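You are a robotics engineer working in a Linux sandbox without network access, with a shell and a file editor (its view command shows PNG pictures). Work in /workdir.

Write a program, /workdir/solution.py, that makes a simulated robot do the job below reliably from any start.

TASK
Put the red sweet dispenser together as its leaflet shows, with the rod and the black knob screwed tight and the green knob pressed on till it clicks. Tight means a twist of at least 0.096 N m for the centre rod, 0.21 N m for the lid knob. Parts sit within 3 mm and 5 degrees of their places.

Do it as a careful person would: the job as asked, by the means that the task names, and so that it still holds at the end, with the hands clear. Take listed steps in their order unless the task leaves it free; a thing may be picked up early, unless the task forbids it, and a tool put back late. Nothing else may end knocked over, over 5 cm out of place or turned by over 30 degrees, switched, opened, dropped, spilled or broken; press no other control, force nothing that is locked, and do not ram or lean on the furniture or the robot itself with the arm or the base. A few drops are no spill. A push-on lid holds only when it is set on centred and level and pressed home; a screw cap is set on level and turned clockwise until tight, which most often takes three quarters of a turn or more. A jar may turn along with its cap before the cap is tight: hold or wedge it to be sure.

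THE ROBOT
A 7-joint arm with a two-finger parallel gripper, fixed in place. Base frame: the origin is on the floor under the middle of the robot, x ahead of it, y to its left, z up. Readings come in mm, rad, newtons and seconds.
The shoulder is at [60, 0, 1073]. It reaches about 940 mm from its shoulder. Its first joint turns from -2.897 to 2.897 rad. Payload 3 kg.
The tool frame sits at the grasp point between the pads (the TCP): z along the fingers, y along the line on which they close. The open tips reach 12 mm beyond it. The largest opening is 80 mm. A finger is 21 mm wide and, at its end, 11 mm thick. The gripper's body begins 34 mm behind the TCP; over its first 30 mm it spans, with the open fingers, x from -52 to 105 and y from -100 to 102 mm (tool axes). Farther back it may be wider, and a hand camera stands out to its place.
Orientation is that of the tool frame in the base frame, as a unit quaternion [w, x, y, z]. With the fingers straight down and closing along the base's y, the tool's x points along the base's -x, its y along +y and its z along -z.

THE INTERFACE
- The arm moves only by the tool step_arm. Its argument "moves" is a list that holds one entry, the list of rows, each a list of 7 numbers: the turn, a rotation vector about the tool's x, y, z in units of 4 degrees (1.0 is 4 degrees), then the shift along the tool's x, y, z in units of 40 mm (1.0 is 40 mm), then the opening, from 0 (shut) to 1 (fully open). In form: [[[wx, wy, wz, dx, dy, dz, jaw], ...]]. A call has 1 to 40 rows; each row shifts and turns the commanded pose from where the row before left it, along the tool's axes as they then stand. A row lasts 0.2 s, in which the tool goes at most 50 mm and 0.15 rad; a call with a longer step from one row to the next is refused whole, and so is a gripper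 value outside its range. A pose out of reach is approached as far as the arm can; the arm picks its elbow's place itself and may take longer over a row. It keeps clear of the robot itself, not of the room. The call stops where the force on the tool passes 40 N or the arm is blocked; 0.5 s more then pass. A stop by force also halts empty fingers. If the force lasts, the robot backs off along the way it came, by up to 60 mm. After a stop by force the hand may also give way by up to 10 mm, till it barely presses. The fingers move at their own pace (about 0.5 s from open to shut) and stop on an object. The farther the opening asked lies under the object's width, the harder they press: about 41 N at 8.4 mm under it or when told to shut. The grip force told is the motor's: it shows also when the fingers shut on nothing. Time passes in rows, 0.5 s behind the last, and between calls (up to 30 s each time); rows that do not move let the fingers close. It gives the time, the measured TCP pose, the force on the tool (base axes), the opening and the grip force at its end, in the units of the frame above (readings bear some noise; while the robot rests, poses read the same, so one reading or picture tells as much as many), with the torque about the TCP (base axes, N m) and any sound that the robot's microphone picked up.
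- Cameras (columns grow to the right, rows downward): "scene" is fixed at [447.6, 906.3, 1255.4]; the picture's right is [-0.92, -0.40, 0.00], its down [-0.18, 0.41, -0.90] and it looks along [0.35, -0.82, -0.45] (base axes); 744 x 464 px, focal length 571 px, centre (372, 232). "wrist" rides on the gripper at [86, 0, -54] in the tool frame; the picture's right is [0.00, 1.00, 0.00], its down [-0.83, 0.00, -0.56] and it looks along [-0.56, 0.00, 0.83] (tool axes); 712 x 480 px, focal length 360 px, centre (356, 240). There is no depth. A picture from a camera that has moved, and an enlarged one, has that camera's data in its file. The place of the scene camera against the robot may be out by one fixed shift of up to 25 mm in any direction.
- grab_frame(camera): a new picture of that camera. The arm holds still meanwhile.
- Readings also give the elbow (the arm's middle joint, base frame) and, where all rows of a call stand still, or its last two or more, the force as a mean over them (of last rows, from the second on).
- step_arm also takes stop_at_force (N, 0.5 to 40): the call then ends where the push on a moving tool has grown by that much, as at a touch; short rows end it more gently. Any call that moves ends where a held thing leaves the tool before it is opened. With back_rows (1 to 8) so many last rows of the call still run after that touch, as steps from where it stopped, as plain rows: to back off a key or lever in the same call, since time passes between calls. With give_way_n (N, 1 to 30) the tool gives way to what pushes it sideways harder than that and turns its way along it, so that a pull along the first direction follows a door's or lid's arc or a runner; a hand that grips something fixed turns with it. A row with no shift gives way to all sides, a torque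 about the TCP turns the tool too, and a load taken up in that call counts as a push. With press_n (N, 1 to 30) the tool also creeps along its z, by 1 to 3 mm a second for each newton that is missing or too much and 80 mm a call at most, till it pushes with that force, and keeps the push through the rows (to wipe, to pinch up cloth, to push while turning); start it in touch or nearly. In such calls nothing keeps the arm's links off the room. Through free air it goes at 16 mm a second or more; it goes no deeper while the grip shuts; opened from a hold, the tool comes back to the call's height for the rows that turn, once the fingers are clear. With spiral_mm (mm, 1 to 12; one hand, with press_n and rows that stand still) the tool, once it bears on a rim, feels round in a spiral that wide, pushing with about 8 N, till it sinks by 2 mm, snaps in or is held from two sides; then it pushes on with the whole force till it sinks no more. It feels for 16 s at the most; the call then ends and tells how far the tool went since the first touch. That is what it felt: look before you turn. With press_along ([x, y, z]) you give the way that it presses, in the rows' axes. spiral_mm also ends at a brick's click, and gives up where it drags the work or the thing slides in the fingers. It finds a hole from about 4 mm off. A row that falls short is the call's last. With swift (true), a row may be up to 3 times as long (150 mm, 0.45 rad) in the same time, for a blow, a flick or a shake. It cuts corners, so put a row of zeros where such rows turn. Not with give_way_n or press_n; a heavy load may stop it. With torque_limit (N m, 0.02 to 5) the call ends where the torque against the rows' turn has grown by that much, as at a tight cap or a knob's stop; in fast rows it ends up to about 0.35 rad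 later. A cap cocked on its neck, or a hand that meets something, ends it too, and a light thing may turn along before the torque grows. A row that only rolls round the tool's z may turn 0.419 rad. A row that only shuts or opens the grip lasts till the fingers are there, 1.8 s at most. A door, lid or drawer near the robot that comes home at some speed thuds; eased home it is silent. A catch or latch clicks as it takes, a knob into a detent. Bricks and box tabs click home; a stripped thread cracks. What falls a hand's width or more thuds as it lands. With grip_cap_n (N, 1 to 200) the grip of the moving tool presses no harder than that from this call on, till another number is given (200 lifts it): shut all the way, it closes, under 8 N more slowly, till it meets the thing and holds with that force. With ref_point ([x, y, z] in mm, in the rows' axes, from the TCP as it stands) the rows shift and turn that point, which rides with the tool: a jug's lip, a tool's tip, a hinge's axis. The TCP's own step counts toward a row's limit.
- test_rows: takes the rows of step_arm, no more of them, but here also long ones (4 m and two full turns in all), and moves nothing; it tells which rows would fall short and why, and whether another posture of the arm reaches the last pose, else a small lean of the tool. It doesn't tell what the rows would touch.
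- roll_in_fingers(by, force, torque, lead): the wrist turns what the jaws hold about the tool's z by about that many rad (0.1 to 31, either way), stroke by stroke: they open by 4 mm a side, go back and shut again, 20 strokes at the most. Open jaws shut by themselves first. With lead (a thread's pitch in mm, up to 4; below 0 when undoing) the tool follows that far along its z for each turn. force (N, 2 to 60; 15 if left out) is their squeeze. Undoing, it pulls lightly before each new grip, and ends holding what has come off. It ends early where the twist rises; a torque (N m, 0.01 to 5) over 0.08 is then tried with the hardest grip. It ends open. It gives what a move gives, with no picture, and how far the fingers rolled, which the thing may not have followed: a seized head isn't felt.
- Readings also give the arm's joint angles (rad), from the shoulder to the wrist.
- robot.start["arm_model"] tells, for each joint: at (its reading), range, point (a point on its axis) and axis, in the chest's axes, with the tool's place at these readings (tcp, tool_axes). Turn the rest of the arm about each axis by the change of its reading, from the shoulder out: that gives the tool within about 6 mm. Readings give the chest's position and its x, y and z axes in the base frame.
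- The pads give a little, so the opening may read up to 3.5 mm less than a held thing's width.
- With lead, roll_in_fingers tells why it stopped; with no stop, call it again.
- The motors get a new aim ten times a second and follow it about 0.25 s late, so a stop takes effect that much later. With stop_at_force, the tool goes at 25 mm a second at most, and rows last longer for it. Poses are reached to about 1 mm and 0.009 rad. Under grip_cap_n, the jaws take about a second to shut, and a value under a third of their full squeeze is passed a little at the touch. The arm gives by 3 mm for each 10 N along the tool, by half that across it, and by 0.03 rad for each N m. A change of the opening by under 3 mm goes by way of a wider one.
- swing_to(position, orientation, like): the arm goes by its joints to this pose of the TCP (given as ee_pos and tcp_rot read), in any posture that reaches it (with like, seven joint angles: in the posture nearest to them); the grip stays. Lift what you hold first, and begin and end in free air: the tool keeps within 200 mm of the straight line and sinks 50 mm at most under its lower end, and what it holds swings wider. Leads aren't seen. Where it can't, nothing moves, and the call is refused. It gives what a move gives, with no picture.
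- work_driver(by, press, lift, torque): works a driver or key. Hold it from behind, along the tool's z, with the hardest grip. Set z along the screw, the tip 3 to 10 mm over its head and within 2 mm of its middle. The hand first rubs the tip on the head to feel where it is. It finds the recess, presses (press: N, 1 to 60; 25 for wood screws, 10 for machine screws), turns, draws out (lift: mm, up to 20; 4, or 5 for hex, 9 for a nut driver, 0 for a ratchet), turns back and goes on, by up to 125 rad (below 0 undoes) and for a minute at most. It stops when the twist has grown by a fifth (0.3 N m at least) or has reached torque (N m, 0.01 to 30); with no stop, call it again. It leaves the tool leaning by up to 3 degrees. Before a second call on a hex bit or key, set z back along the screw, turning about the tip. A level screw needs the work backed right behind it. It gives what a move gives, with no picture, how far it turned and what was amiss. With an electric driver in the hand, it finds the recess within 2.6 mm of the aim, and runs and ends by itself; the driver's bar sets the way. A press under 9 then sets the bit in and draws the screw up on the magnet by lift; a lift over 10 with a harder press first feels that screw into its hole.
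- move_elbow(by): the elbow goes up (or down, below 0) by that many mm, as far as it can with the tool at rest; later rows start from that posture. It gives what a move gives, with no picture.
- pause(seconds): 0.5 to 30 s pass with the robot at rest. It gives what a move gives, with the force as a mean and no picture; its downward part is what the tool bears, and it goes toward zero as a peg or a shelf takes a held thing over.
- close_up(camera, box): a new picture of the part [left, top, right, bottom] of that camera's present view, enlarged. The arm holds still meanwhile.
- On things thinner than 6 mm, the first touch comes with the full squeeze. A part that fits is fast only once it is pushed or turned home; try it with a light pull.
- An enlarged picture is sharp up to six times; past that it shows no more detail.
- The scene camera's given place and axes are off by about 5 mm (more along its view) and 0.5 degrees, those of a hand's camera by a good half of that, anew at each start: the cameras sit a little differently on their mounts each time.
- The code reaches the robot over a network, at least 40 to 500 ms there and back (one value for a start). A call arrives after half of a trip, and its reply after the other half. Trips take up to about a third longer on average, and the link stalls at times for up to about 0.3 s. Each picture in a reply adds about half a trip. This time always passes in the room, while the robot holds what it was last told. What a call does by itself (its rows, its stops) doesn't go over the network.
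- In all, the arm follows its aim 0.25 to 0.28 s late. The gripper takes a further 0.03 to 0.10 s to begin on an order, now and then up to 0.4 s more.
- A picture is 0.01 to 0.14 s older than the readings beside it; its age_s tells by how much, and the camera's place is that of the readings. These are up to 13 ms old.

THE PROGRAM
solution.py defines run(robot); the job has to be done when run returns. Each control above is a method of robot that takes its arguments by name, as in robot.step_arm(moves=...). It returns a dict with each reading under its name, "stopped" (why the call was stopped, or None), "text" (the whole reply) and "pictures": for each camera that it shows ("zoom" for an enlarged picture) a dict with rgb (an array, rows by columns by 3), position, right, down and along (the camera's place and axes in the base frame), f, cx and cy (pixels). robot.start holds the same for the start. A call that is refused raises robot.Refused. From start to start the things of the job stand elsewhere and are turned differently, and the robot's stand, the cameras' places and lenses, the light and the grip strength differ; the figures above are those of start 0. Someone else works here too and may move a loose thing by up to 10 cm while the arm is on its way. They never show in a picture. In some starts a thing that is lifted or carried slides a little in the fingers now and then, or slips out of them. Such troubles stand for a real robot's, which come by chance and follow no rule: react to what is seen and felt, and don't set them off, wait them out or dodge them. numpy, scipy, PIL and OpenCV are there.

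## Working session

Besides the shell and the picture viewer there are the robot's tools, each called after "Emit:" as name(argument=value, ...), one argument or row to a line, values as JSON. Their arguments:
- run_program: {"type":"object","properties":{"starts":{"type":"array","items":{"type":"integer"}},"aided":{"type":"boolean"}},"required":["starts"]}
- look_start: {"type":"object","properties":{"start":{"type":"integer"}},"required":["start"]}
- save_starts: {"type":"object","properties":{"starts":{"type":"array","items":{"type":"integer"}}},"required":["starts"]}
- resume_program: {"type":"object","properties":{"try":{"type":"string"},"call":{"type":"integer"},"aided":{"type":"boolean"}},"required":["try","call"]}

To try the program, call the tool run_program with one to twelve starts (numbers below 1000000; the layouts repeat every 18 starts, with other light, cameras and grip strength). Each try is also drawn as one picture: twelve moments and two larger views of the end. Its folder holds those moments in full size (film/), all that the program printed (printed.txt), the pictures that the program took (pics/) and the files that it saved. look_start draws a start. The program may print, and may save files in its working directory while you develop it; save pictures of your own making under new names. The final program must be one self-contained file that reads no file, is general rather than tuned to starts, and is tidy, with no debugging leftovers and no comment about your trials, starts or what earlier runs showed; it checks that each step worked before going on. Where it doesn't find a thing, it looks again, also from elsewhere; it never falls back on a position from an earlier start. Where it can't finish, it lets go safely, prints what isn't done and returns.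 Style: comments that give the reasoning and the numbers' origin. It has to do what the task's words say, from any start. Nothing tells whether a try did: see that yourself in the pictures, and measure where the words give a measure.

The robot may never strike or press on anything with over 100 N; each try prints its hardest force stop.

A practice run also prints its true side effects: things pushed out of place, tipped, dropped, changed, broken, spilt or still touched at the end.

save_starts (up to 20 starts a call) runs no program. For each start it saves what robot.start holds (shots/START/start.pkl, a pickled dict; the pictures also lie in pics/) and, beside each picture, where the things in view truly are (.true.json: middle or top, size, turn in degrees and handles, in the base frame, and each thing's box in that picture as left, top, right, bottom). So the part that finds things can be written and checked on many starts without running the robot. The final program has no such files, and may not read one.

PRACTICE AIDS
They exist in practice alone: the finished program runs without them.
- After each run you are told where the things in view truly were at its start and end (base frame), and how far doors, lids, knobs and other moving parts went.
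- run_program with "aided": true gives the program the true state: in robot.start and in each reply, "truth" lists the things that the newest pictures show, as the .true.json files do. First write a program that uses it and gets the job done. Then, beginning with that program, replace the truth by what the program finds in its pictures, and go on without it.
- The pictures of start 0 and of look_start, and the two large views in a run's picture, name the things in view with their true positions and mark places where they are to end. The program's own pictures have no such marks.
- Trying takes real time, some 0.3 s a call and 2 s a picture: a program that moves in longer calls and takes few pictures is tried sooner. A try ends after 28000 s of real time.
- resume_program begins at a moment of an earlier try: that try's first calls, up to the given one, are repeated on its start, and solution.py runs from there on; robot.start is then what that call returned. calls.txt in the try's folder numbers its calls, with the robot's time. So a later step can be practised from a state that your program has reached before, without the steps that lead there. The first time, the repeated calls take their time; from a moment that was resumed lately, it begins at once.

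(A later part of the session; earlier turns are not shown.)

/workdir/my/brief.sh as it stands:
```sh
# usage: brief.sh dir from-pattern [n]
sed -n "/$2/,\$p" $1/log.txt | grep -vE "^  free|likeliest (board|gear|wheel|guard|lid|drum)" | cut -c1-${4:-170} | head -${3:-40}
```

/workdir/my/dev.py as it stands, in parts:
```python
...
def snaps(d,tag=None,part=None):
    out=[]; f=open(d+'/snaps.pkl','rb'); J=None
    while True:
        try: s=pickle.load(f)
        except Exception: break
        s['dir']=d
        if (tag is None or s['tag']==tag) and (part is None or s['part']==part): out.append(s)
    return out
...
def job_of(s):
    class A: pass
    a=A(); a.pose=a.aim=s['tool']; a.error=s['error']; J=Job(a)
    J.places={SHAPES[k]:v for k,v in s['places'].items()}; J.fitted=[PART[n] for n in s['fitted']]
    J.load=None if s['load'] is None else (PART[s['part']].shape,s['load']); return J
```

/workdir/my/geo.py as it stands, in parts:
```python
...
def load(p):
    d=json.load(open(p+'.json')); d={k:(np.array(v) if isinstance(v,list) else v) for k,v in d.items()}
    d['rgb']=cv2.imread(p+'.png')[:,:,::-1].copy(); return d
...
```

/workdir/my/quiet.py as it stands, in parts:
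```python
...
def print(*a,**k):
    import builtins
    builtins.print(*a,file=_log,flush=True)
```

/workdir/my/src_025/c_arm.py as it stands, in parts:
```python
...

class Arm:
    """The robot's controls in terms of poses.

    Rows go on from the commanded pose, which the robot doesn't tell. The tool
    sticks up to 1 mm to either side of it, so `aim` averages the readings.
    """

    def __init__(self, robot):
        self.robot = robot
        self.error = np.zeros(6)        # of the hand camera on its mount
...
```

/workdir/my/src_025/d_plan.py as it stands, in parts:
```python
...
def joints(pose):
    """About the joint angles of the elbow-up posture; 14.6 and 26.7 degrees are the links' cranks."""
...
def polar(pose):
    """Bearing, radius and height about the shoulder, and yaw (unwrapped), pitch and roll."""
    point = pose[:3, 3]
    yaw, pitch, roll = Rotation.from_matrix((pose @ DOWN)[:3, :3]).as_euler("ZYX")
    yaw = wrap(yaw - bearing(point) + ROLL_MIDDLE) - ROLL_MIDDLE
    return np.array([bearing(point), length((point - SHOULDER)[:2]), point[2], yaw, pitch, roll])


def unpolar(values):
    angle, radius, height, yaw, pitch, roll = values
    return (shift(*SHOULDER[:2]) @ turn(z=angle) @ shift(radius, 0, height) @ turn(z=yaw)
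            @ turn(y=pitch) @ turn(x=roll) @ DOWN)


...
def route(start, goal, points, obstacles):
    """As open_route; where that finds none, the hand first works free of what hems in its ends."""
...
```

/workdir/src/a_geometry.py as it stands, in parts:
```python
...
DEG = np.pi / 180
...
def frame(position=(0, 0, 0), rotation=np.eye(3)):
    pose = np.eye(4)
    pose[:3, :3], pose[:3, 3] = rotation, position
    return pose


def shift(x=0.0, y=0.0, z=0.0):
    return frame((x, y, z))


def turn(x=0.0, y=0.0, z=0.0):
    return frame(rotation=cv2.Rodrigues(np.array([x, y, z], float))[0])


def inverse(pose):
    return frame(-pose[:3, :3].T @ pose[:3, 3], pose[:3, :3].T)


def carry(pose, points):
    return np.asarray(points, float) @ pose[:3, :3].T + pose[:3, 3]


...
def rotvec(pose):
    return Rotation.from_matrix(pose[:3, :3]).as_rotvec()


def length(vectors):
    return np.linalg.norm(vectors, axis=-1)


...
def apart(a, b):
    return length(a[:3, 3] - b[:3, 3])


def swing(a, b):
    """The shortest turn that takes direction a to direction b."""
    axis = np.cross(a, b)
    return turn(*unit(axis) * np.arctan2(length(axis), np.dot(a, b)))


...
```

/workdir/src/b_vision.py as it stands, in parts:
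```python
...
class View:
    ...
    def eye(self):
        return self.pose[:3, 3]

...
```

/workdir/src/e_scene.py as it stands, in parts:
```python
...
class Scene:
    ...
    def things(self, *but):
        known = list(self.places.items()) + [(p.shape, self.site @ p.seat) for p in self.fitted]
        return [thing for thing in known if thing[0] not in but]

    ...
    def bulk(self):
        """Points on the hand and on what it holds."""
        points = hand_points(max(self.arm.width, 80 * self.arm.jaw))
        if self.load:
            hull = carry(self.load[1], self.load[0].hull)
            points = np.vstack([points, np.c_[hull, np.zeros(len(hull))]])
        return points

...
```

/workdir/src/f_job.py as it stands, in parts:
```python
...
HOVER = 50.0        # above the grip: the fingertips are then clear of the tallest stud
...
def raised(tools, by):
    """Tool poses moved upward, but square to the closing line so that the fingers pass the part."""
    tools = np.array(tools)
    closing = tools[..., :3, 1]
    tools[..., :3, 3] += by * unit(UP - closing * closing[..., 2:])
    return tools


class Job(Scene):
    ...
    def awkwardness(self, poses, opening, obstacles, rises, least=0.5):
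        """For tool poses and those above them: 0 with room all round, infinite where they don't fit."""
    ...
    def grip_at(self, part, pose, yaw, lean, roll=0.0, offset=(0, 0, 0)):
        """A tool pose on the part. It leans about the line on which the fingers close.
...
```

Emit:
run_program(
  starts=[54,57,58,62],
  aided=true,
)

```text
start 54: the program ran to its end; ended at 433 s after 208 calls; force stops 0; side effects: none; picture: runs/029_start54/film.png
truly, at the start (base frame, mm): drive gear middle [660.0, -276.0, 750.0], turned -153.0 degrees; portion wheel middle [608.0, 404.0, 753.0], turned -157.0 degrees; guard plate middle [628.0, 247.0, 747.0], turned -129.0 degrees; dispenser drum middle [860.0, 402.0, 795.0], turned -66.0 degrees; dispenser lid middle [808.0, 253.0, 752.0], turned -90.0 degrees; catch cup middle [638.0, -147.0, 757.0], turned -160.0 degrees; centre rod middle [846.0, -200.0, 816.0], turned -83.0 degrees; lid knob middle [853.0, 14.0, 750.0], turned -159.0 degrees; turning knob middle [718.0, -184.0, 752.0], turned -17.0 degrees; dispenser base middle [694.0, 81.0, 795.0], turned -90.0 degrees
truly, at the end (base frame, mm): drive gear middle [660.0, -276.0, 750.0], turned -153.0 degrees; portion wheel middle [608.0, 404.0, 753.0], turned -157.0 degrees; guard plate middle [628.0, 247.0, 747.0], turned -129.0 degrees; dispenser drum middle [860.0, 402.0, 795.0], turned -66.0 degrees; dispenser lid middle [808.0, 253.0, 752.0], turned -90.0 degrees; catch cup middle [603.0, -158.0, 766.0], turned -63.0 degrees; centre rod middle [698.0, -95.0, 804.0], turned -143.0 degrees; lid knob middle [853.0, 14.0, 750.0], turned -159.0 degrees; turning knob middle [608.0, -34.0, 752.0], turned 14.0 degrees; dispenser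 base middle [694.0, 81.0, 795.0], turned -90.0 degrees
black knob skipped
green knob FAILED green knob: there is no place to put it down 192
cup FAILED cup: it isn't where it was 337
rod FAILED rod: there is no place to put it down 428

start 57: the program ran to its end; ended at 814 s after 295 calls; force stops 0; side effects: none; picture: runs/029_start57/film.png
truly, at the start (base frame, mm): drive gear middle [314.0, -445.0, 750.0], turned 68.0 degrees; portion wheel middle [625.0, -34.0, 753.0], turned 7.0 degrees; guard plate middle [540.0, -131.0, 747.0], turned 138.0 degrees; dispenser drum middle [834.0, -241.0, 795.0], turned -126.0 degrees; dispenser lid middle [641.0, -220.0, 752.0], turned -46.0 degrees; catch cup middle [217.0, -507.0, 757.0], turned 70.0 degrees; centre rod middle [396.0, -644.0, 816.0], turned -134.0 degrees; lid knob middle [304.0, -576.0, 750.0], turned -160.0 degrees; turning knob middle [325.0, -704.0, 752.0], turned -88.0 degrees; dispenser base middle [477.0, -363.0, 795.0], turned -135.0 degrees
truly, at the end (base frame, mm): drive gear middle [314.0, -445.0, 750.0], turned 68.0 degrees; portion wheel middle [625.0, -34.0, 753.0], turned 7.0 degrees; guard plate middle [540.0, -131.0, 747.0], turned 138.0 degrees; dispenser drum middle [834.0, -241.0, 795.0], turned -126.0 degrees; dispenser lid middle [641.0, -220.0, 752.0], turned -46.0 degrees; centre rod middle [240.0, -569.0, 804.0], turned -164.0 degrees; lid knob middle [509.0, -238.0, 750.0], turned 19.0 degrees; turning knob middle [325.0, -704.0, 752.0], turned -88.0 degrees; dispenser base middle [477.0, -363.0, 795.0], turned -135.0 degrees
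black knob FAILED black knob: there is no place to put it down 222
green knob skipped
cup FAILED cup: it isn't to be seen 693
rod FAILED rod: there is no place to put it down 808

start 58: the program ran to its end; ended at 582 s after 260 calls; force stops 3, the hardest at 52 N; side effects: none; picture: runs/029_start58/film.png
truly, at the start (base frame, mm): drive gear middle [626.0, 84.0, 750.0], turned 20.0 degrees; portion wheel middle [280.0, 399.0, 753.0], turned 20.0 degrees; guard plate middle [387.0, 285.0, 747.0], turned -132.0 degrees; dispenser drum middle [373.0, 528.0, 795.0], turned -85.0 degrees; dispenser lid middle [477.0, 399.0, 752.0], turned 137.0 degrees; catch cup middle [705.0, -64.0, 757.0], turned -91.0 degrees; centre rod middle [781.0, 114.0, 816.0], turned -48.0 degrees; lid knob middle [537.0, 47.0, 750.0], turned 122.0 degrees; turning knob middle [867.0, 31.0, 752.0], turned -17.0 degrees; dispenser base middle [504.0, 194.0, 795.0], turned -45.0 degrees
truly, at the end (base frame, mm): drive gear middle [626.0, 84.0, 750.0], turned 20.0 degrees; portion wheel middle [280.0, 399.0, 753.0], turned 20.0 degrees; guard plate middle [387.0, 285.0, 747.0], turned -132.0 degrees; dispenser drum middle [373.0, 528.0, 795.0], turned -85.0 degrees; dispenser lid middle [477.0, 399.0, 752.0], turned 137.0 degrees; catch cup middle [680.0, -44.0, 757.0], turned -91.0 degrees; centre rod middle [921.0, 167.0, 804.0], turned -18.0 degrees; lid knob middle [499.0, 79.0, 755.0], turned -20.0 degrees; turning knob middle [867.0, 31.0, 752.0], turned -17.0 degrees; dispenser base middle [504.0, 194.0, 795.0], turned -45.0 degrees; dispenser leaflet middle [715.0, 411.0, 873.0], turned -45.0 degrees
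black knob FAILED black knob: the force on the tool passed its limit at 40 N (the readings are from after the stop); the commanded pose is now the measured one 291
green knob skipped
cup FAILED cup: there is no place to put it down 481
rod FAILED rod: there is no place to put it down 573

start 62: the program ran to its end; ended at 397 s after 190 calls; force stops 0; side effects: none; picture: runs/029_start62/film.png
truly, at the start (base frame, mm): drive gear middle [429.0, 242.0, 750.0], turned 55.0 degrees; portion wheel middle [113.0, 646.0, 753.0], turned 58.0 degrees; guard plate middle [198.0, 495.0, 747.0], turned 170.0 degrees; dispenser drum middle [260.0, 767.0, 795.0], turned -161.0 degrees; dispenser lid middle [306.0, 604.0, 752.0], turned -45.0 degrees; catch cup middle [489.0, 159.0, 757.0], turned -64.0 degrees; centre rod middle [593.0, 253.0, 816.0], turned -45.0 degrees; lid knob middle [619.0, 361.0, 750.0], turned 10.0 degrees; turning knob middle [701.0, 336.0, 752.0], turned 45.0 degrees; peg board middle [552.0, 294.0, 754.0], turned -45.0 degrees
truly, at the end (base frame, mm): drive gear middle [429.0, 242.0, 750.0], turned 55.0 degrees; portion wheel middle [113.0, 646.0, 753.0], turned 58.0 degrees; guard plate middle [198.0, 495.0, 747.0], turned 170.0 degrees; dispenser drum middle [260.0, 767.0, 795.0], turned -161.0 degrees; dispenser lid middle [306.0, 604.0, 752.0], turned -45.0 degrees; catch cup middle [510.0, 138.0, 757.0], turned 71.0 degrees; centre rod middle [593.0, 253.0, 816.0], turned -46.0 degrees; lid knob middle [619.0, 361.0, 750.0], turned 10.0 degrees; turning knob middle [701.0, 336.0, 752.0], turned 45.0 degrees; dispenser base middle [363.0, 407.0, 795.0], turned -45.0 degrees; peg board middle [552.0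, 294.0, 754.0], turned -46.0 degrees
black knob skipped
green knob FAILED green knob: there is no free way 116
cup FAILED cup: there is no place to put it down 343
rod FAILED rod: there is no place to put it down 374
```

```bash
cd /workdir; for n in 54 57 58 62; do echo "== $n"; sh my/brief.sh runs/029_start$n "inspect" 400 170 | grep -vE "likeliest|in hand|last look" | uniq -w 40 | head -48; done
```

```text
== 54
inspect black knob 0.95 0.92 [119.39 -91.64   0.  ] 0 true[ 1.3 -0.4  0.1]
  hole (0.998154889380606, 0, 1) 1.1200331
inspect green knob 0.98 0.95 [ -16.56 -289.81    0.  ] 0 true[1.8 0.1 0.1]
gripped 32.7 35.0 [-0.3  -0.08  0.05] [ 0.71  0.98  0.18 -0.17 -0.03  0.19]
SETBACK green knob there is no place to put it down 32.7 [ -14.8  -288.6    61.22] 125.0
  set down [-125.18 -139.02    0.15    0.12    0.07   29.97] [-0.4  0.6 -0.1]
  hole (0.9982021233440211, 0, 1) 1.0910833
inspect green knob 0.98 0.96 [-125.52 -138.71    0.  ] 0 true[ 1.1 -0.8  0.1]
gripped 33.2 35.6 [-0.09 -0.03  0.19] [ 0.15 -0.31  0.22  0.03  0.09  0.08]
SETBACK green knob there is no place to put it down 33.2 [-123.8  -137.88   60.92] 175.9
  set down [-124.77 -139.2     0.3     0.01    0.08   29.88] [0.1 0.  0.8]
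RESULT green knob FAILED green knob: there is no place to put it down
inspect cup 0.87 0.87 [ -95.46 -252.07    0.  ] 0 true[ 0.8 -0.5  0.1]
gripped 52.7 35.0 [ 0.11 -0.07  0.11] [ 0.48  1.1  -0.56 -0.09  0.08 -0.04]
  set down [-110.78 -251.79   27.16    0.09  -93.45   46.91] [ 0.  -0.8 -0.4]
TURNED cup 90 234.7
inspect cup 0.78 0.69 [-117.3  -254.92   26.23] 88 true[ 2.2 -0.  -0.7] tilt 85
SETBACK cup it isn't where it was 79.5 [-149.53 -263.67   76.36] 271.2
inspect cup 0.74 0.59 [-116.82 -254.29   26.22] 88 true[ 1.8 -0.7 -0.7] tilt 85
inspect cup 0.84 0.72 [-117.01 -255.24   26.23] 88 true[ 2.   0.3 -0.8] tilt 85
SETBACK cup it isn't where it was 79.5 [-149.67 -263.43   76.74] 336.8
RESULT cup FAILED cup: it isn't where it was
inspect rod 0.72 0.8 [ 111.68 -305.41   12.  ] 0 true[ 1.5 -0.6  0.3]
gripped 17.3 35.0 [-0.32 -0.3   0.3 ] [ 0.84  0.72  0.77 -0.15  0.23 -0.06]
SETBACK rod there is no place to put it down 17.3 [ 112.46 -305.75  153.03] 369.2
  set down [ -36.18 -200.29   -0.2     0.02    0.09  -60.33] [-0.2 -1.4  0.7]
inspect rod 0.9 0.83 [ -35.94 -201.54    0.  ] 0 true[ 1.4 -0.2  0.3]
gripped 16.7 35.1 [0.31 0.15 0.  ] [ 1.28  0.77 -0.45 -0.02  0.18  0.16]
SETBACK rod there is no place to put it down 16.7 [ -35.03 -201.54  139.89] 409.9
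  set down [ -35.95 -200.3    -0.17   -0.23    0.11  -60.06] [-0.1 -0.3  1. ]
RESULT rod FAILED rod: there is no place to put it down
== 57
inspect black knob 0.93 0.9 [ -11.35 -296.76    0.  ] 0 true[-0.  -1.5  0.3]
gripped 28.4 36.6 [0.15 0.06 0.17] [-0.33  1.07 -0.75  0.01  0.05  0.04]
SETBACK black knob there is no place to put it down 28.4 [ -11.7  -297.21   58.85] 133.4
  set down [-104.87   86.55    0.78   -0.23    0.05 -134.97] [-0.2  1.   0.3]
  hole (0.9985700517423514, 0, 1) 1.2892758
inspect black knob 0.99 0.95 [-105.03   86.74    0.  ] 0 true[ 0.5 -1.1  0.3]
gripped 29.1 37.1 [-0.04  0.04  0.33] [ 0.9   0.11 -0.49 -0.12  0.02  0.11]
SETBACK black knob there is no place to put it down 29.1 [-103.96   86.88   58.56] 202.6
  set down [-104.9    86.81   -0.28   -0.01    0.   -135.07] [ 0.3  0.1 -0.2]
RESULT black knob FAILED black knob: there is no place to put it down
  hole (0.8724735117573441, 1, 1) 1.1108389
inspect green knob 0.97 0.94 [  93.83 -372.72    0.  ] 0 true[ 0.2 -1.4  0.3]
inspect cup 0.91 0.9 [-121.79 -309.22    0.  ] 0 true[-0.  -1.6  0.3]
gripped 53.6 36.5 [-0.12  0.33  0.26] [ 0.7   0.3   0.1   0.1  -0.15 -0.01]
    [117 swing_to] the held thing left the tool; the commanded pose is now the measured one ['heard: thud, thud']
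SETBACK cup the held thing left the tool; the commanded pose is now the measured one 0.0 [-201.07 -267.89   72.58] 271.0
inspect cup 0.21 0.42 [-100.02 -209.63   33.8 ] 180 true[-163.8  161.2 -739.5]
inspect cup 0.63 0.37 [-103.49 -206.54   33.8 ] 180 true[-163.5  156.6 -739.5]
inspect cup 0.58 0.31 [-154.74  163.79    0.  ] 0 true[-388.8 -141.8 -739.7]
inspect cup 0.72 0.39 [-155.84  160.25    0.  ] 0 true[-385.5 -140.  -739.7]
inspect cup 0.58 0.51 [-157.19  182.67   33.8 ] 180 true[-400.4 -156.9 -739.5]
inspect cup 0.68 0.37 [-155.41  173.98   33.8 ] 180 true[-395.5 -149.5 -739.5]
inspect cup 0.65 0.3 [  88.94 -319.38   54.98] 91 true[-234.9  364.2 -777.4]
inspect cup 0.17 0.19 [ 253.51 -322.16   27.21] 31 true[-340.4  497.  -764.5]
SETBACK cup it isn't to be seen 80.0 [ 177.97 -298.58  176.59] 693.2
RESULT cup FAILED cup: it isn't to be seen
inspect rod 0.72 0.71 [ 101.79 -280.01   12.  ] 0 true[ 0.  -1.4  0.6]
gripped 16.7 37.5 [0.03 0.15 0.09] [ 0.27 -0.84 -0.74  0.01  0.    0.19]
SETBACK rod there is no place to put it down 16.7 [ 101.57 -280.62  152.27] 734.5
  set down [ -62.36 -338.22   -0.43    0.09   -0.24   15.13] [ 0.   0.7 -0.4]
inspect rod 0.92 0.89 [ -63.3  -336.66    0.  ] 0 true[-0.1 -0.9  0.6]
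gripped 16.7 37.4 [ 0.27 -0.07  1.34] [-0.58 -0.38  0.04 -0.14  0.28 -0.12]
SETBACK rod there is no place to put it down 16.7 [ -62.34 -336.48  140.24] 788.5
  set down [ -62.13 -338.13    0.12    0.24    0.01   14.79] [-1.3  0.3  0.6]
RESULT rod FAILED rod: there is no place to put it down
== 58
inspect black knob 0.96 0.93 [-119.96 -151.84    0.  ] 0 true[-0.4  0.8 -0.4]
gripped 28.2 28.2 [-0.08  0.14 -0.08] [ 1.1  -0.11 -0.53 -0.16  0.14  0.1 ]
    [51 swing_to] the force on the tool passed its limit at 52 N (the readings are from after the stop); the commanded pose is now the measured one []
SETBACK black knob the force on the tool passed its limit at 52 N (the readings are from after the stop); the commanded pose is now the measured one 28.2 [-146.1  -200.88
  set down [-125.86 -105.63    2.36    0.06    0.12  -45.15] [-0.4  0.5  0.3]
  hole (0.9980049837101732, 0, 1) 1.091316
inspect black knob 0.95 0.94 [-126.08 -104.31    0.  ] 0 true[-0.4  0.5 -0.4]
gripped 28.6 27.9 [-0.25  0.08  0.35] [ 1.05 -1.06 -0.33  0.11 -0.03 -0.04]
  set down [-116.4  -102.28   15.64  -61.38  -80.47   80.11] [-0.5 -0.7  0.3]
TURNED black knob 90 201.3
  hole (0.6434606023729068, 0, 1) 1.254657
inspect black knob 0.96 0.82 [-115.43 -102.24   15.  ] 90 true[ 0.5  1.2 -0.4] tilt 90
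    [101 swing_to] the force on the tool passed its limit at 40 N (the readings are from after the stop); the commanded pose is now the measured one []
SETBACK black knob the force on the tool passed its limit at 40 N (the readings are from after the stop); the commanded pose is now the measured one 79.8 [-177.27 -148.65
  hole (0.625302860622266, 0, 1) 1.1974732
inspect black knob 0.96 0.87 [-115.63 -101.78   15.  ] 90 true[ 0.9  1.  -0.4] tilt 90
    [114 swing_to] the force on the tool passed its limit at 40 N (the readings are from after the stop); the commanded pose is now the measured one []
SETBACK black knob the force on the tool passed its limit at 40 N (the readings are from after the stop); the commanded pose is now the measured one 79.8 [-144.04  -95.07
RESULT black knob FAILED black knob: the force on the tool passed its limit at 40 N (the readings are from after the stop); the commanded pose is now the measured one
  hole (0.7035292091580053, 1, 1) 1.1847563
inspect green knob 0.96 0.93 [ 102.24 -395.67    0.  ] 0 true[ 0.1 -0.1 -0.4]
inspect cup 0.86 0.86 [ -80.1 -348.3    0. ] 0 true[ 0.5  0.4 -0.4]
gripped 52.9 27.8 [-0.16  0.21 -0.14] [ 0.99 -0.46 -0.55 -0.11 -0.03  0.04]
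  set down [-108.5  -278.43   26.91   61.35  -80.15  -80.23] [-0.6  0.3  0.3]
TURNED cup 90 362.1
inspect cup 0.91 0.73 [-108.86 -278.93   26.22] 88 true[ 0.6  1.2 -1.2] tilt 85
gripped 53.0 28.0 [-0.03 -0.26 -0.07] [-0.28  0.68  0.01 -0.24  0.12  0.01]
SETBACK cup there is no place to put it down 53.0 [-136.29 -270.93   68.03] 409.3
  set down [-125.05 -275.59    1.21    0.27   -0.21 -165.03] [ 0.1 -0.5 -0.6]
inspect cup 0.94 0.87 [-126.88 -275.41    0.  ] 0 true[ 0.1  1.  -0.4]
gripped 52.8 28.3 [ 0.07 -0.26 -0.02] [ 0.84 -0.55  0.73  0.09 -0.    0.02]
SETBACK cup there is no place to put it down 52.8 [-127.78 -276.19   72.64] 461.1
  set down [ -83.37 -317.5     0.82    0.2    -0.02 -135.17] [ 0.   0.1 -0.4]
RESULT cup FAILED cup: there is no place to put it down
inspect rod 0.83 0.86 [  99.25 -276.8    12.  ] 0 true[ 0.3  1.  -0.1]
gripped 17.1 28.0 [-0.07 -0.17  0.12] [-0.84  1.09 -0.34 -0.08 -0.1  -0.03]
SETBACK rod there is no place to put it down 17.1 [ 100.85 -278.69  152.78] 509.6
  set down [ 234.6  -338.5     0.78    0.04    0.17  -15.04] [ 0.6  0.  -0.5]
inspect rod 0.79 0.83 [ 235.79 -338.01    0.  ] 0 true[ 0.5  0.6 -0.1]
gripped 17.2 28.1 [0.06 0.01 0.02] [ 0.91  0.91 -0.06  0.15 -0.02 -0.25]
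SETBACK rod there is no place to put it down 17.2 [ 235.88 -338.39  141.01] 554.9
  set down [ 235.27 -338.97    1.01   -0.12   -0.15  -14.99] [-0.4  0.2  0. ]
RESULT rod FAILED rod: there is no place to put it down
== 62
inspect black knob 0.97 0.93 [ 109.24 -238.41    0.  ] 0 true[-0.5 -0.5 -0.1]
  hole (0.9539876738118814, 1, 1) 1.0676174
inspect green knob 0.96 0.96 [ 148.76 -313.55    0.  ] 0 true[ 0.4 -0.6 -0.1]
SETBACK green knob there is no free way 79.9 [ 153.59 -311.88  172.9 ] 99.8
  hole (0.9530699397134876, 0, 1) 1.0716834
inspect green knob 0.97 0.95 [ 148.46 -313.18    0.  ] 0 true[ 0.8 -0.7 -0.1]
SETBACK green knob there is no free way 79.9 [  83.13 -292.63  156.13] 115.9
RESULT green knob FAILED green knob: there is no free way
inspect cup 0.95 0.88 [-126.2  -287.83    0.  ] 0 true[ 0.3 -0.6 -0.1]
gripped 53.0 40.9 [ 0.07 -0.14 -0.04] [ 0.35 -0.52 -0.41 -0.13  0.09  0.24]
    [65 step_arm] stopped in row 10: the held thing left the tool; the commanded pose is now the measured one []
SETBACK cup it slipped out of the fingers 0.2 [-126.47 -287.51   72.1 ] 151.9
inspect cup 0.62 0.83 [-116.74 -294.88    0.  ] 0 true[-0.4 -1.3 -0.1]
gripped 52.7 40.8 [ 0.04 -0.17 -0.22] [ 0.37 -0.46 -0.08  0.01 -0.16 -0.15]
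  set down [-109.85 -312.58   26.47   93.25  -38.72  -80.3 ] [0.2 0.  0.4]
TURNED cup 90 208.5
inspect cup 0.88 0.73 [-112.13 -309.98   26.23] 88 true[ 0.  -0.2 -0.9] tilt 85
gripped 53.8 41.0 [-0.09  0.12 -0.11] [-0.15  0.71 -0.44 -0.14  0.1  -0.18]
SETBACK cup there is no place to put it down 53.8 [-140.4  -316.89   67.57] 251.8
  swing refused [  0.3  440.   867.46   3.11   0.4   -0.  ]
  set down [-126.47 -316.25   -1.1     0.02   -0.21   14.55] [0.  0.5 0. ]
inspect cup 0.88 0.84 [-124.98 -315.56    0.  ] 0 true[ 0.7 -0.9 -0.1]
gripped 52.9 40.5 [-0.04  0.07  0.1 ] [ 0.41 -0.36  0.33 -0.19  0.16  0.11]
SETBACK cup there is no place to put it down 52.9 [-125.31 -315.73   71.51] 325.7
  set down [-126.6  -317.44    0.1     0.02    0.05   14.78] [-0.7 -0.3 -0.2]
RESULT cup FAILED cup: there is no place to put it down
inspect rod 0.83 0.81 [  14.52 -295.18   12.  ] 0 true[-0.1 -1.3  0.2]
gripped 16.9 41.2 [-0.3   0.21  0.07] [-0.34 -0.04 -0.2   0.03  0.04 -0.11]
SETBACK rod there is no place to put it down 16.9 [  13.05 -296.33  153.03] 374.4
RESULT rod FAILED rod: there is no place to put it down
```

```bash
cd /workdir && grep -nE "SETBACK|last look|swing" runs/029_start58/log.txt | cut -c1-60,170-260 | head -12; grep -E "last look" runs/029_start54/log.txt; sed -n '47,52p;97,102p;110,115p' runs/029_start58/calls.txt | cut -c1-330; ls runs/029_start58/film | head -20
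```

```text
16:last look 0.95 [ 0.12 -0.05  0.  ] true[-0.5  0.8 -0.4]
20:    [51 swing_to] the force on the tool passed its limit 
21:SETBACK black knob the force on the tool passed its limit0.88   15.53] 119.6
29:last look 0.91 [ 0.06 -0.57  0.  ] true[-0.5  1.1 -0.4]
54:    [101 swing_to] the force on the tool passed its limit
55:SETBACK black knob the force on the tool passed its limit8.65   19.69] 242.7
74:    [114 swing_to] the force on the tool passed its limit
75:SETBACK black knob the force on the tool passed its limit5.07   21.6 ] 287.4
84:last look 0.85 [-0.    0.12  0.  ] true[ 0.5  0.3 -0.4]
108:last look 0.8 [-0.12  0.44  0.  ] true[-2.5 -0.2 -1.2] t
112:SETBACK cup there is no place to put it down 53.0 [-136.
119:last look 0.81 [-0.1  -0.08  0.  ] true[ 0.1  0.9 -0.4]
last look 0.98 [0.94 0.77 0.  ] true[ 0.9 -0.7  0.1]
last look 0.98 [ 0.11 -0.07  0.  ] true[ 0.9 -0.8  0.1]
last look 0.81 [0.19 0.18 0.  ] true[ 0.6 -0.7  0.1]
last look 0.43 [-0.06 -0.18  0.  ] true[ 0.6 -1.1 -0.7] tilt 85
last look 0.44 [-0.07 -0.38 -0.  ] true[ 0.4 -1.1 -0.7] tilt 85
last look 0.91 [ 0.65 -0.1   0.  ] true[ 0.9 -0.5  0.3]
last look 0.85 [-0.2   0.75  0.  ] true[ 0.8 -0.7  0.3]
47 110.4 s close_up
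48 114.3 s swing_to
49 116.0 s swing_to
50 117.8 s swing_to
51 119.6 s swing_to
52 120.0 s close_up
97 212.4 s close_up
98 216.6 s swing_to
99 216.9 s close_up
100 238.1 s swing_to
101 242.7 s swing_to
102 245.5 s step_arm
110 259.7 s close_up
111 278.7 s swing_to
112 280.6 s swing_to
113 282.8 s swing_to
114 287.4 s swing_to
115 290.3 s step_arm
00_0s.png
01_24s.png
02_45s.png
03_99s.png
04_136s.png
05_160s.png
06_202s.png
07_251s.png
08_330s.png
09_417s.png
10_495s.png
11_582s.png
```

View /workdir/runs/029_start58/film.png

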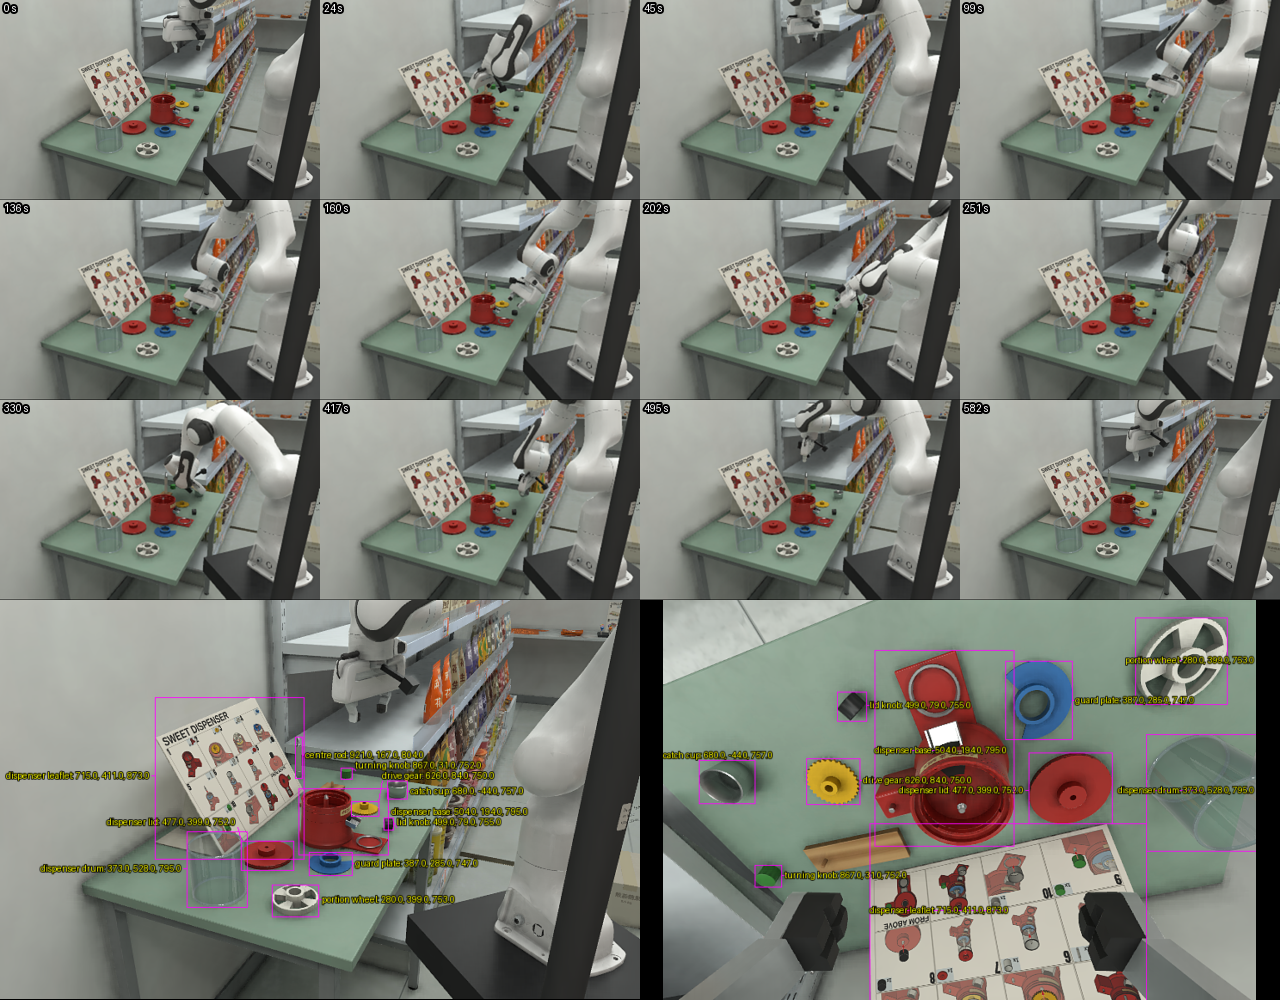

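```bash
cd /workdir && export OMP_NUM_THREADS=1 OPENBLAS_NUM_THREADS=1; python3 - <<'E'
import pickle
s=pickle.load(open('shots/0/start.pkl','rb')); print(s['arm_model']); print({k:v for k,v in s.items() if k not in('pictures','arm_model','text')})
s=pickle.load(open('shots/5/start.pkl','rb')); print(s['arm_model']['tcp'],s['chest position'],s['ee_pos'])
E
sed -n '20,22p;54,56p;60,75p' runs/029_start58/log.txt | cut -c1-140; grep -n "swing refused" runs/02[45]*/log.txt | wc -l
```

```text
{'at': [0.8224, -0.01588, 0.0082, 2.25758, 0.00035, 0.89989, 0.83025], 'range': [[-2.86234, 2.86234], [-1.72788, 1.72788], [-2.86234, 2.86234], [0.10472, 3.03687], [-2.86234, 2.86234], [-0.57596, 3.12414], [-3.64774, 2.07694]], 'point': [[60.0, 0.0, 0.0], [60.0, 0.0, 0.0], [56.6, -3.7, 316.0], [112.2, 57.2, 317.3], [349.7, 317.1, 143.2], [349.7, 317.1, 143.2], [409.1, 382.1, 36.2]], 'axis': [[0.0, 0.0, 1.0], [-0.7328, 0.6805, 0.0], [-0.0108, -0.0117, 0.9999], [-0.7383, 0.6745, -0.0001], [0.5284, 0.5783, -0.6216], [-0.7382, 0.6746, 0.0001], [0.0, 0.0002, -1.0]], 'slides': [False, False, False, False, False, False, False], 'tcp': [409.1, 382.1, -63.8], 'tool_axes': [[-1.0, -0.0002, 0.0], [-0.0002, 1.0, 0.0002], [0.0, 0.0002, -1.0]]}
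{'stopped': None, 'time': 0.0, 'ee_pos': [409.1, 382.1, 1009.2], 'tcp_rot': [0.0, 0.0, 1.0, 0.0], 'force': [-0.1, -0.2, 0.0], 'moment': [-0.05, -0.01, 0.01], 'grip_width': 79.9, 'grip_force': 0.1, 'joint angles': [0.822, -0.016, 0.009, 2.257, 0.0, 0.901, 0.831], 'elbow': [111.7, 57.0, 1391.4], 'chest position': [-0.0, 0.0, 1073.1], 'chest axes': [[1.0, 0.0, 0.0], [0.0, 1.0, 0.0], [0.0, 0.0, 1.0]]}
[102.5, 495.2, 7.7] [0.0, -0.0, 1073.0] [102.4, 495.2, 1080.7]
    [51 swing_to] the force on the tool passed its limit at 52 N (the readings are from after the stop); the commanded pose is now the measu
SETBACK black knob the force on the tool passed its limit at 52 N (the readings are from after the stop); the commanded pose is now the meas
  in hand [0.74 0.95 0.89 0.95 0.95 0.96] [ 0.1 -0.1 -0.5 -0.3 -3.5 -0.3] true[-2.   0.4 -0.2] tilt 90 SLID
    [101 swing_to] the force on the tool passed its limit at 40 N (the readings are from after the stop); the commanded pose is now the meas
SETBACK black knob the force on the tool passed its limit at 40 N (the readings are from after the stop); the commanded pose is now the meas
  likeliest black knob [(0.73, [-124.0, -103.0, 0.0], 0), (0.71, [-121.0, -102.0, 0.0], 0), (0.21, [-47.0, -69.0, 0.0], 0)]
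  free [-119.99 -102.54    2.31   26.05    2.88 -163.18]
  free [-117.58 -104.96    1.8   -41.05    7.27  162.29]
  free [-118.92 -108.47    7.26  -52.65   17.32  128.21]
  free [-118.01 -109.63    7.08  -67.81   27.04  121.04]
  free [-114.95 -101.83   12.36  113.71   15.09 -123.26]
  free [-133.18 -106.85   14.06  -12.58   90.43   12.36]
  free [-133.24 -106.66   14.52  -11.5    93.05   12.1 ]
  free [-130.76  -97.68   18.34   46.27  114.66  -24.42]
  free [-128.69 -100.28   20.59   50.89  127.37  -17.24]
  free [-125.55 -103.93   18.12   -4.52  153.84   -2.17]
  free [-125.74 -104.21   20.82  -21.38  161.3     4.76]
  free [-124.01 -105.07   19.62 -164.86   68.35   -3.82]
  hole (0.625302860622266, 0, 1) 1.1974732
inspect black knob 0.96 0.87 [-115.63 -101.78   15.  ] 90 true[ 0.9  1.  -0.4] tilt 90
    [114 swing_to] the force on the tool passed its limit at 40 N (the readings are from after the stop); the commanded pose is now the meas
SETBACK black knob the force on the tool passed its limit at 40 N (the readings are from after the stop); the commanded pose is now the meas
10
```

```bash
cd /workdir && export OMP_NUM_THREADS=1 OPENBLAS_NUM_THREADS=1; python3 - <<'E'
def sub(f,a,b):
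    s=open(f).read(); assert s.count(a)==1,(f,a,s.count(a)); open(f,'w').write(s.replace(a,b))
sub('src/c_arm.py','''class Arm:
''','''class Linkage:
    """The arm model of robot.start, to foresee the way of a swing."""

    def __init__(self, start):
        model = start["arm_model"]
        self.at, self.axes = np.array(model["at"]), np.array(model["axis"])
        self.points = np.array(model["point"]) + start["chest position"]
        self.tool = frame(np.add(model["tcp"], start["chest position"]), np.transpose(model["tool_axes"]))

    def forward(self, angles):
        """The tool's pose, and its shift and turn for each rad of each joint."""
        pose, axes, points = np.eye(4), [], []
        for point, axis, angle in zip(self.points, self.axes, angles - self.at):
            pose = pose @ shift(*point) @ turn(*axis * angle) @ shift(*-point)
            axes.append(pose[:3, :3] @ axis)
            points.append(carry(pose, point))
        pose = pose @ self.tool
        return pose, np.hstack([np.cross(axes, pose[:3, 3] - points), axes]).T

    def nearest(self, goal, like):
        """The joint angles nearest to `like` that bring the tool to the goal."""
        angles, weights = like, np.array([1, 1, 1, 200, 200, 200])      # 200 mm: the hand's length
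        for _ in range(30):
            pose, slopes = self.forward(angles)
            slopes = weights[:, None] * slopes
            miss = weights * np.r_[(goal - pose)[:3, 3], rotvec(goal @ inverse(pose))]
            step = np.linalg.solve(slopes.T @ slopes + np.eye(7), slopes.T @ miss + 0.5 * (like - angles))
            angles = angles + step / max(1, 4 * length(step))
        return angles

    def sway(self, start, end):
        """How far the hand leaves its straight way while the joints go evenly from start to end."""
        first, last = self.forward(start)[0], self.forward(end)[0]
        marks = [(0, 0, 0), (100, 0, -60), (0, 100, -60), (0, -100, -60), (0, 0, -200)]
        straight = unpolar((polar(first) + polar(last)) / 2)
        return length(carry(self.forward((start + end) / 2)[0], marks) - carry(straight, marks)).max()


class Arm:
''')
E
cat > my/t59.py <<'E'
exec(open('my/t47.py').read().split("if __name__=='__main__':\n  for d")[0])
L=Linkage(pickle.load(open('shots/0/start.pkl','rb')))
def trace(start,way,verbose=True):
    q=L.nearest(start,joints(start)); out=[]
    for poses,room in way:
        q2=L.nearest(poses[-1],joints(poses[-1])); sw=L.sway(q,q2); out.append((sw,room))
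        if verbose: print('   room %.0f sway %.0f'%(room,sw),'miss %.1f'%apart(L.forward(q2)[0],poses[-1]),q2,polar(poses[-1])/(DEG,1,1,DEG,DEG,DEG))
        q=q2
    return out
if __name__=='__main__':
  for k in (2,3):
    s=snaps('runs/029_start58','inspect','black knob')[k]; J=job_of(s); part=PART['black knob']; pose=s['pose']; J.places[part.shape]=pose; J.arm.width=80; J.arm.jaw=1
    best=(np.inf,)
    for lean in (45*DEG,-45*DEG):
        tools=[J.grip_at(part,pose,y,lean) for y in np.arange(0,360,10)*DEG]
        c=J.awkwardness(tools,part.width+18,J.things(part.shape),(0,20,HOVER))
        if c.min()<best[0]: best=(c.min(),tools[c.argmin()])
    print(best[0],L.nearest(s['tool'],joints(s['tool'])))
    trace(s['tool'],route(s['tool'],raised(best[1],HOVER),J.bulk(),J.things()))
E
timeout 300 python3 -u my/t59.py
```

```text
3.2207009863954927 [ 0.21 -0.08  0.    2.64 -0.01  0.58  0.66]
   room 63 sway 11 miss 0.0 [0.04 0.13 0.06 2.53 0.63 0.67 0.83] [ 10.47 433.05 860.22 -83.14  22.4   -0.04]
   room 40 sway 278 miss 0.0 [-0.37  0.66  0.04  2.45 -1.42 -0.76 -3.1 ] [   8.87  441.19  807.95 -128.97   45.      0.  ]
3.227648260073444 [ 0.18 -0.21 -0.    2.95  0.01  0.13 -0.01]
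   room 85 sway 13 miss 0.0 [ 0.16 -0.09 -0.01  2.68  0.1   0.62  0.65] [  9.55 399.65 900.   -42.86   4.93   0.11]
   room 84 sway 11 miss 0.0 [ 0.05 -0.01  0.    2.57  0.64  0.77  0.87] [  9.21 420.29 900.   -85.6   24.96   0.06]
   room 100 sway 10 miss 0.0 [ 0.04 -0.01 -0.01  2.66  1.54  0.65  0.74] [   8.88  440.93  900.   -128.35   45.     -0.  ]
   room 40 sway 319 miss 0.0 [-0.36  0.66  0.03  2.44 -1.43 -0.76 -3.09] [   8.88  440.93  807.95 -128.35   45.     -0.  ]
```

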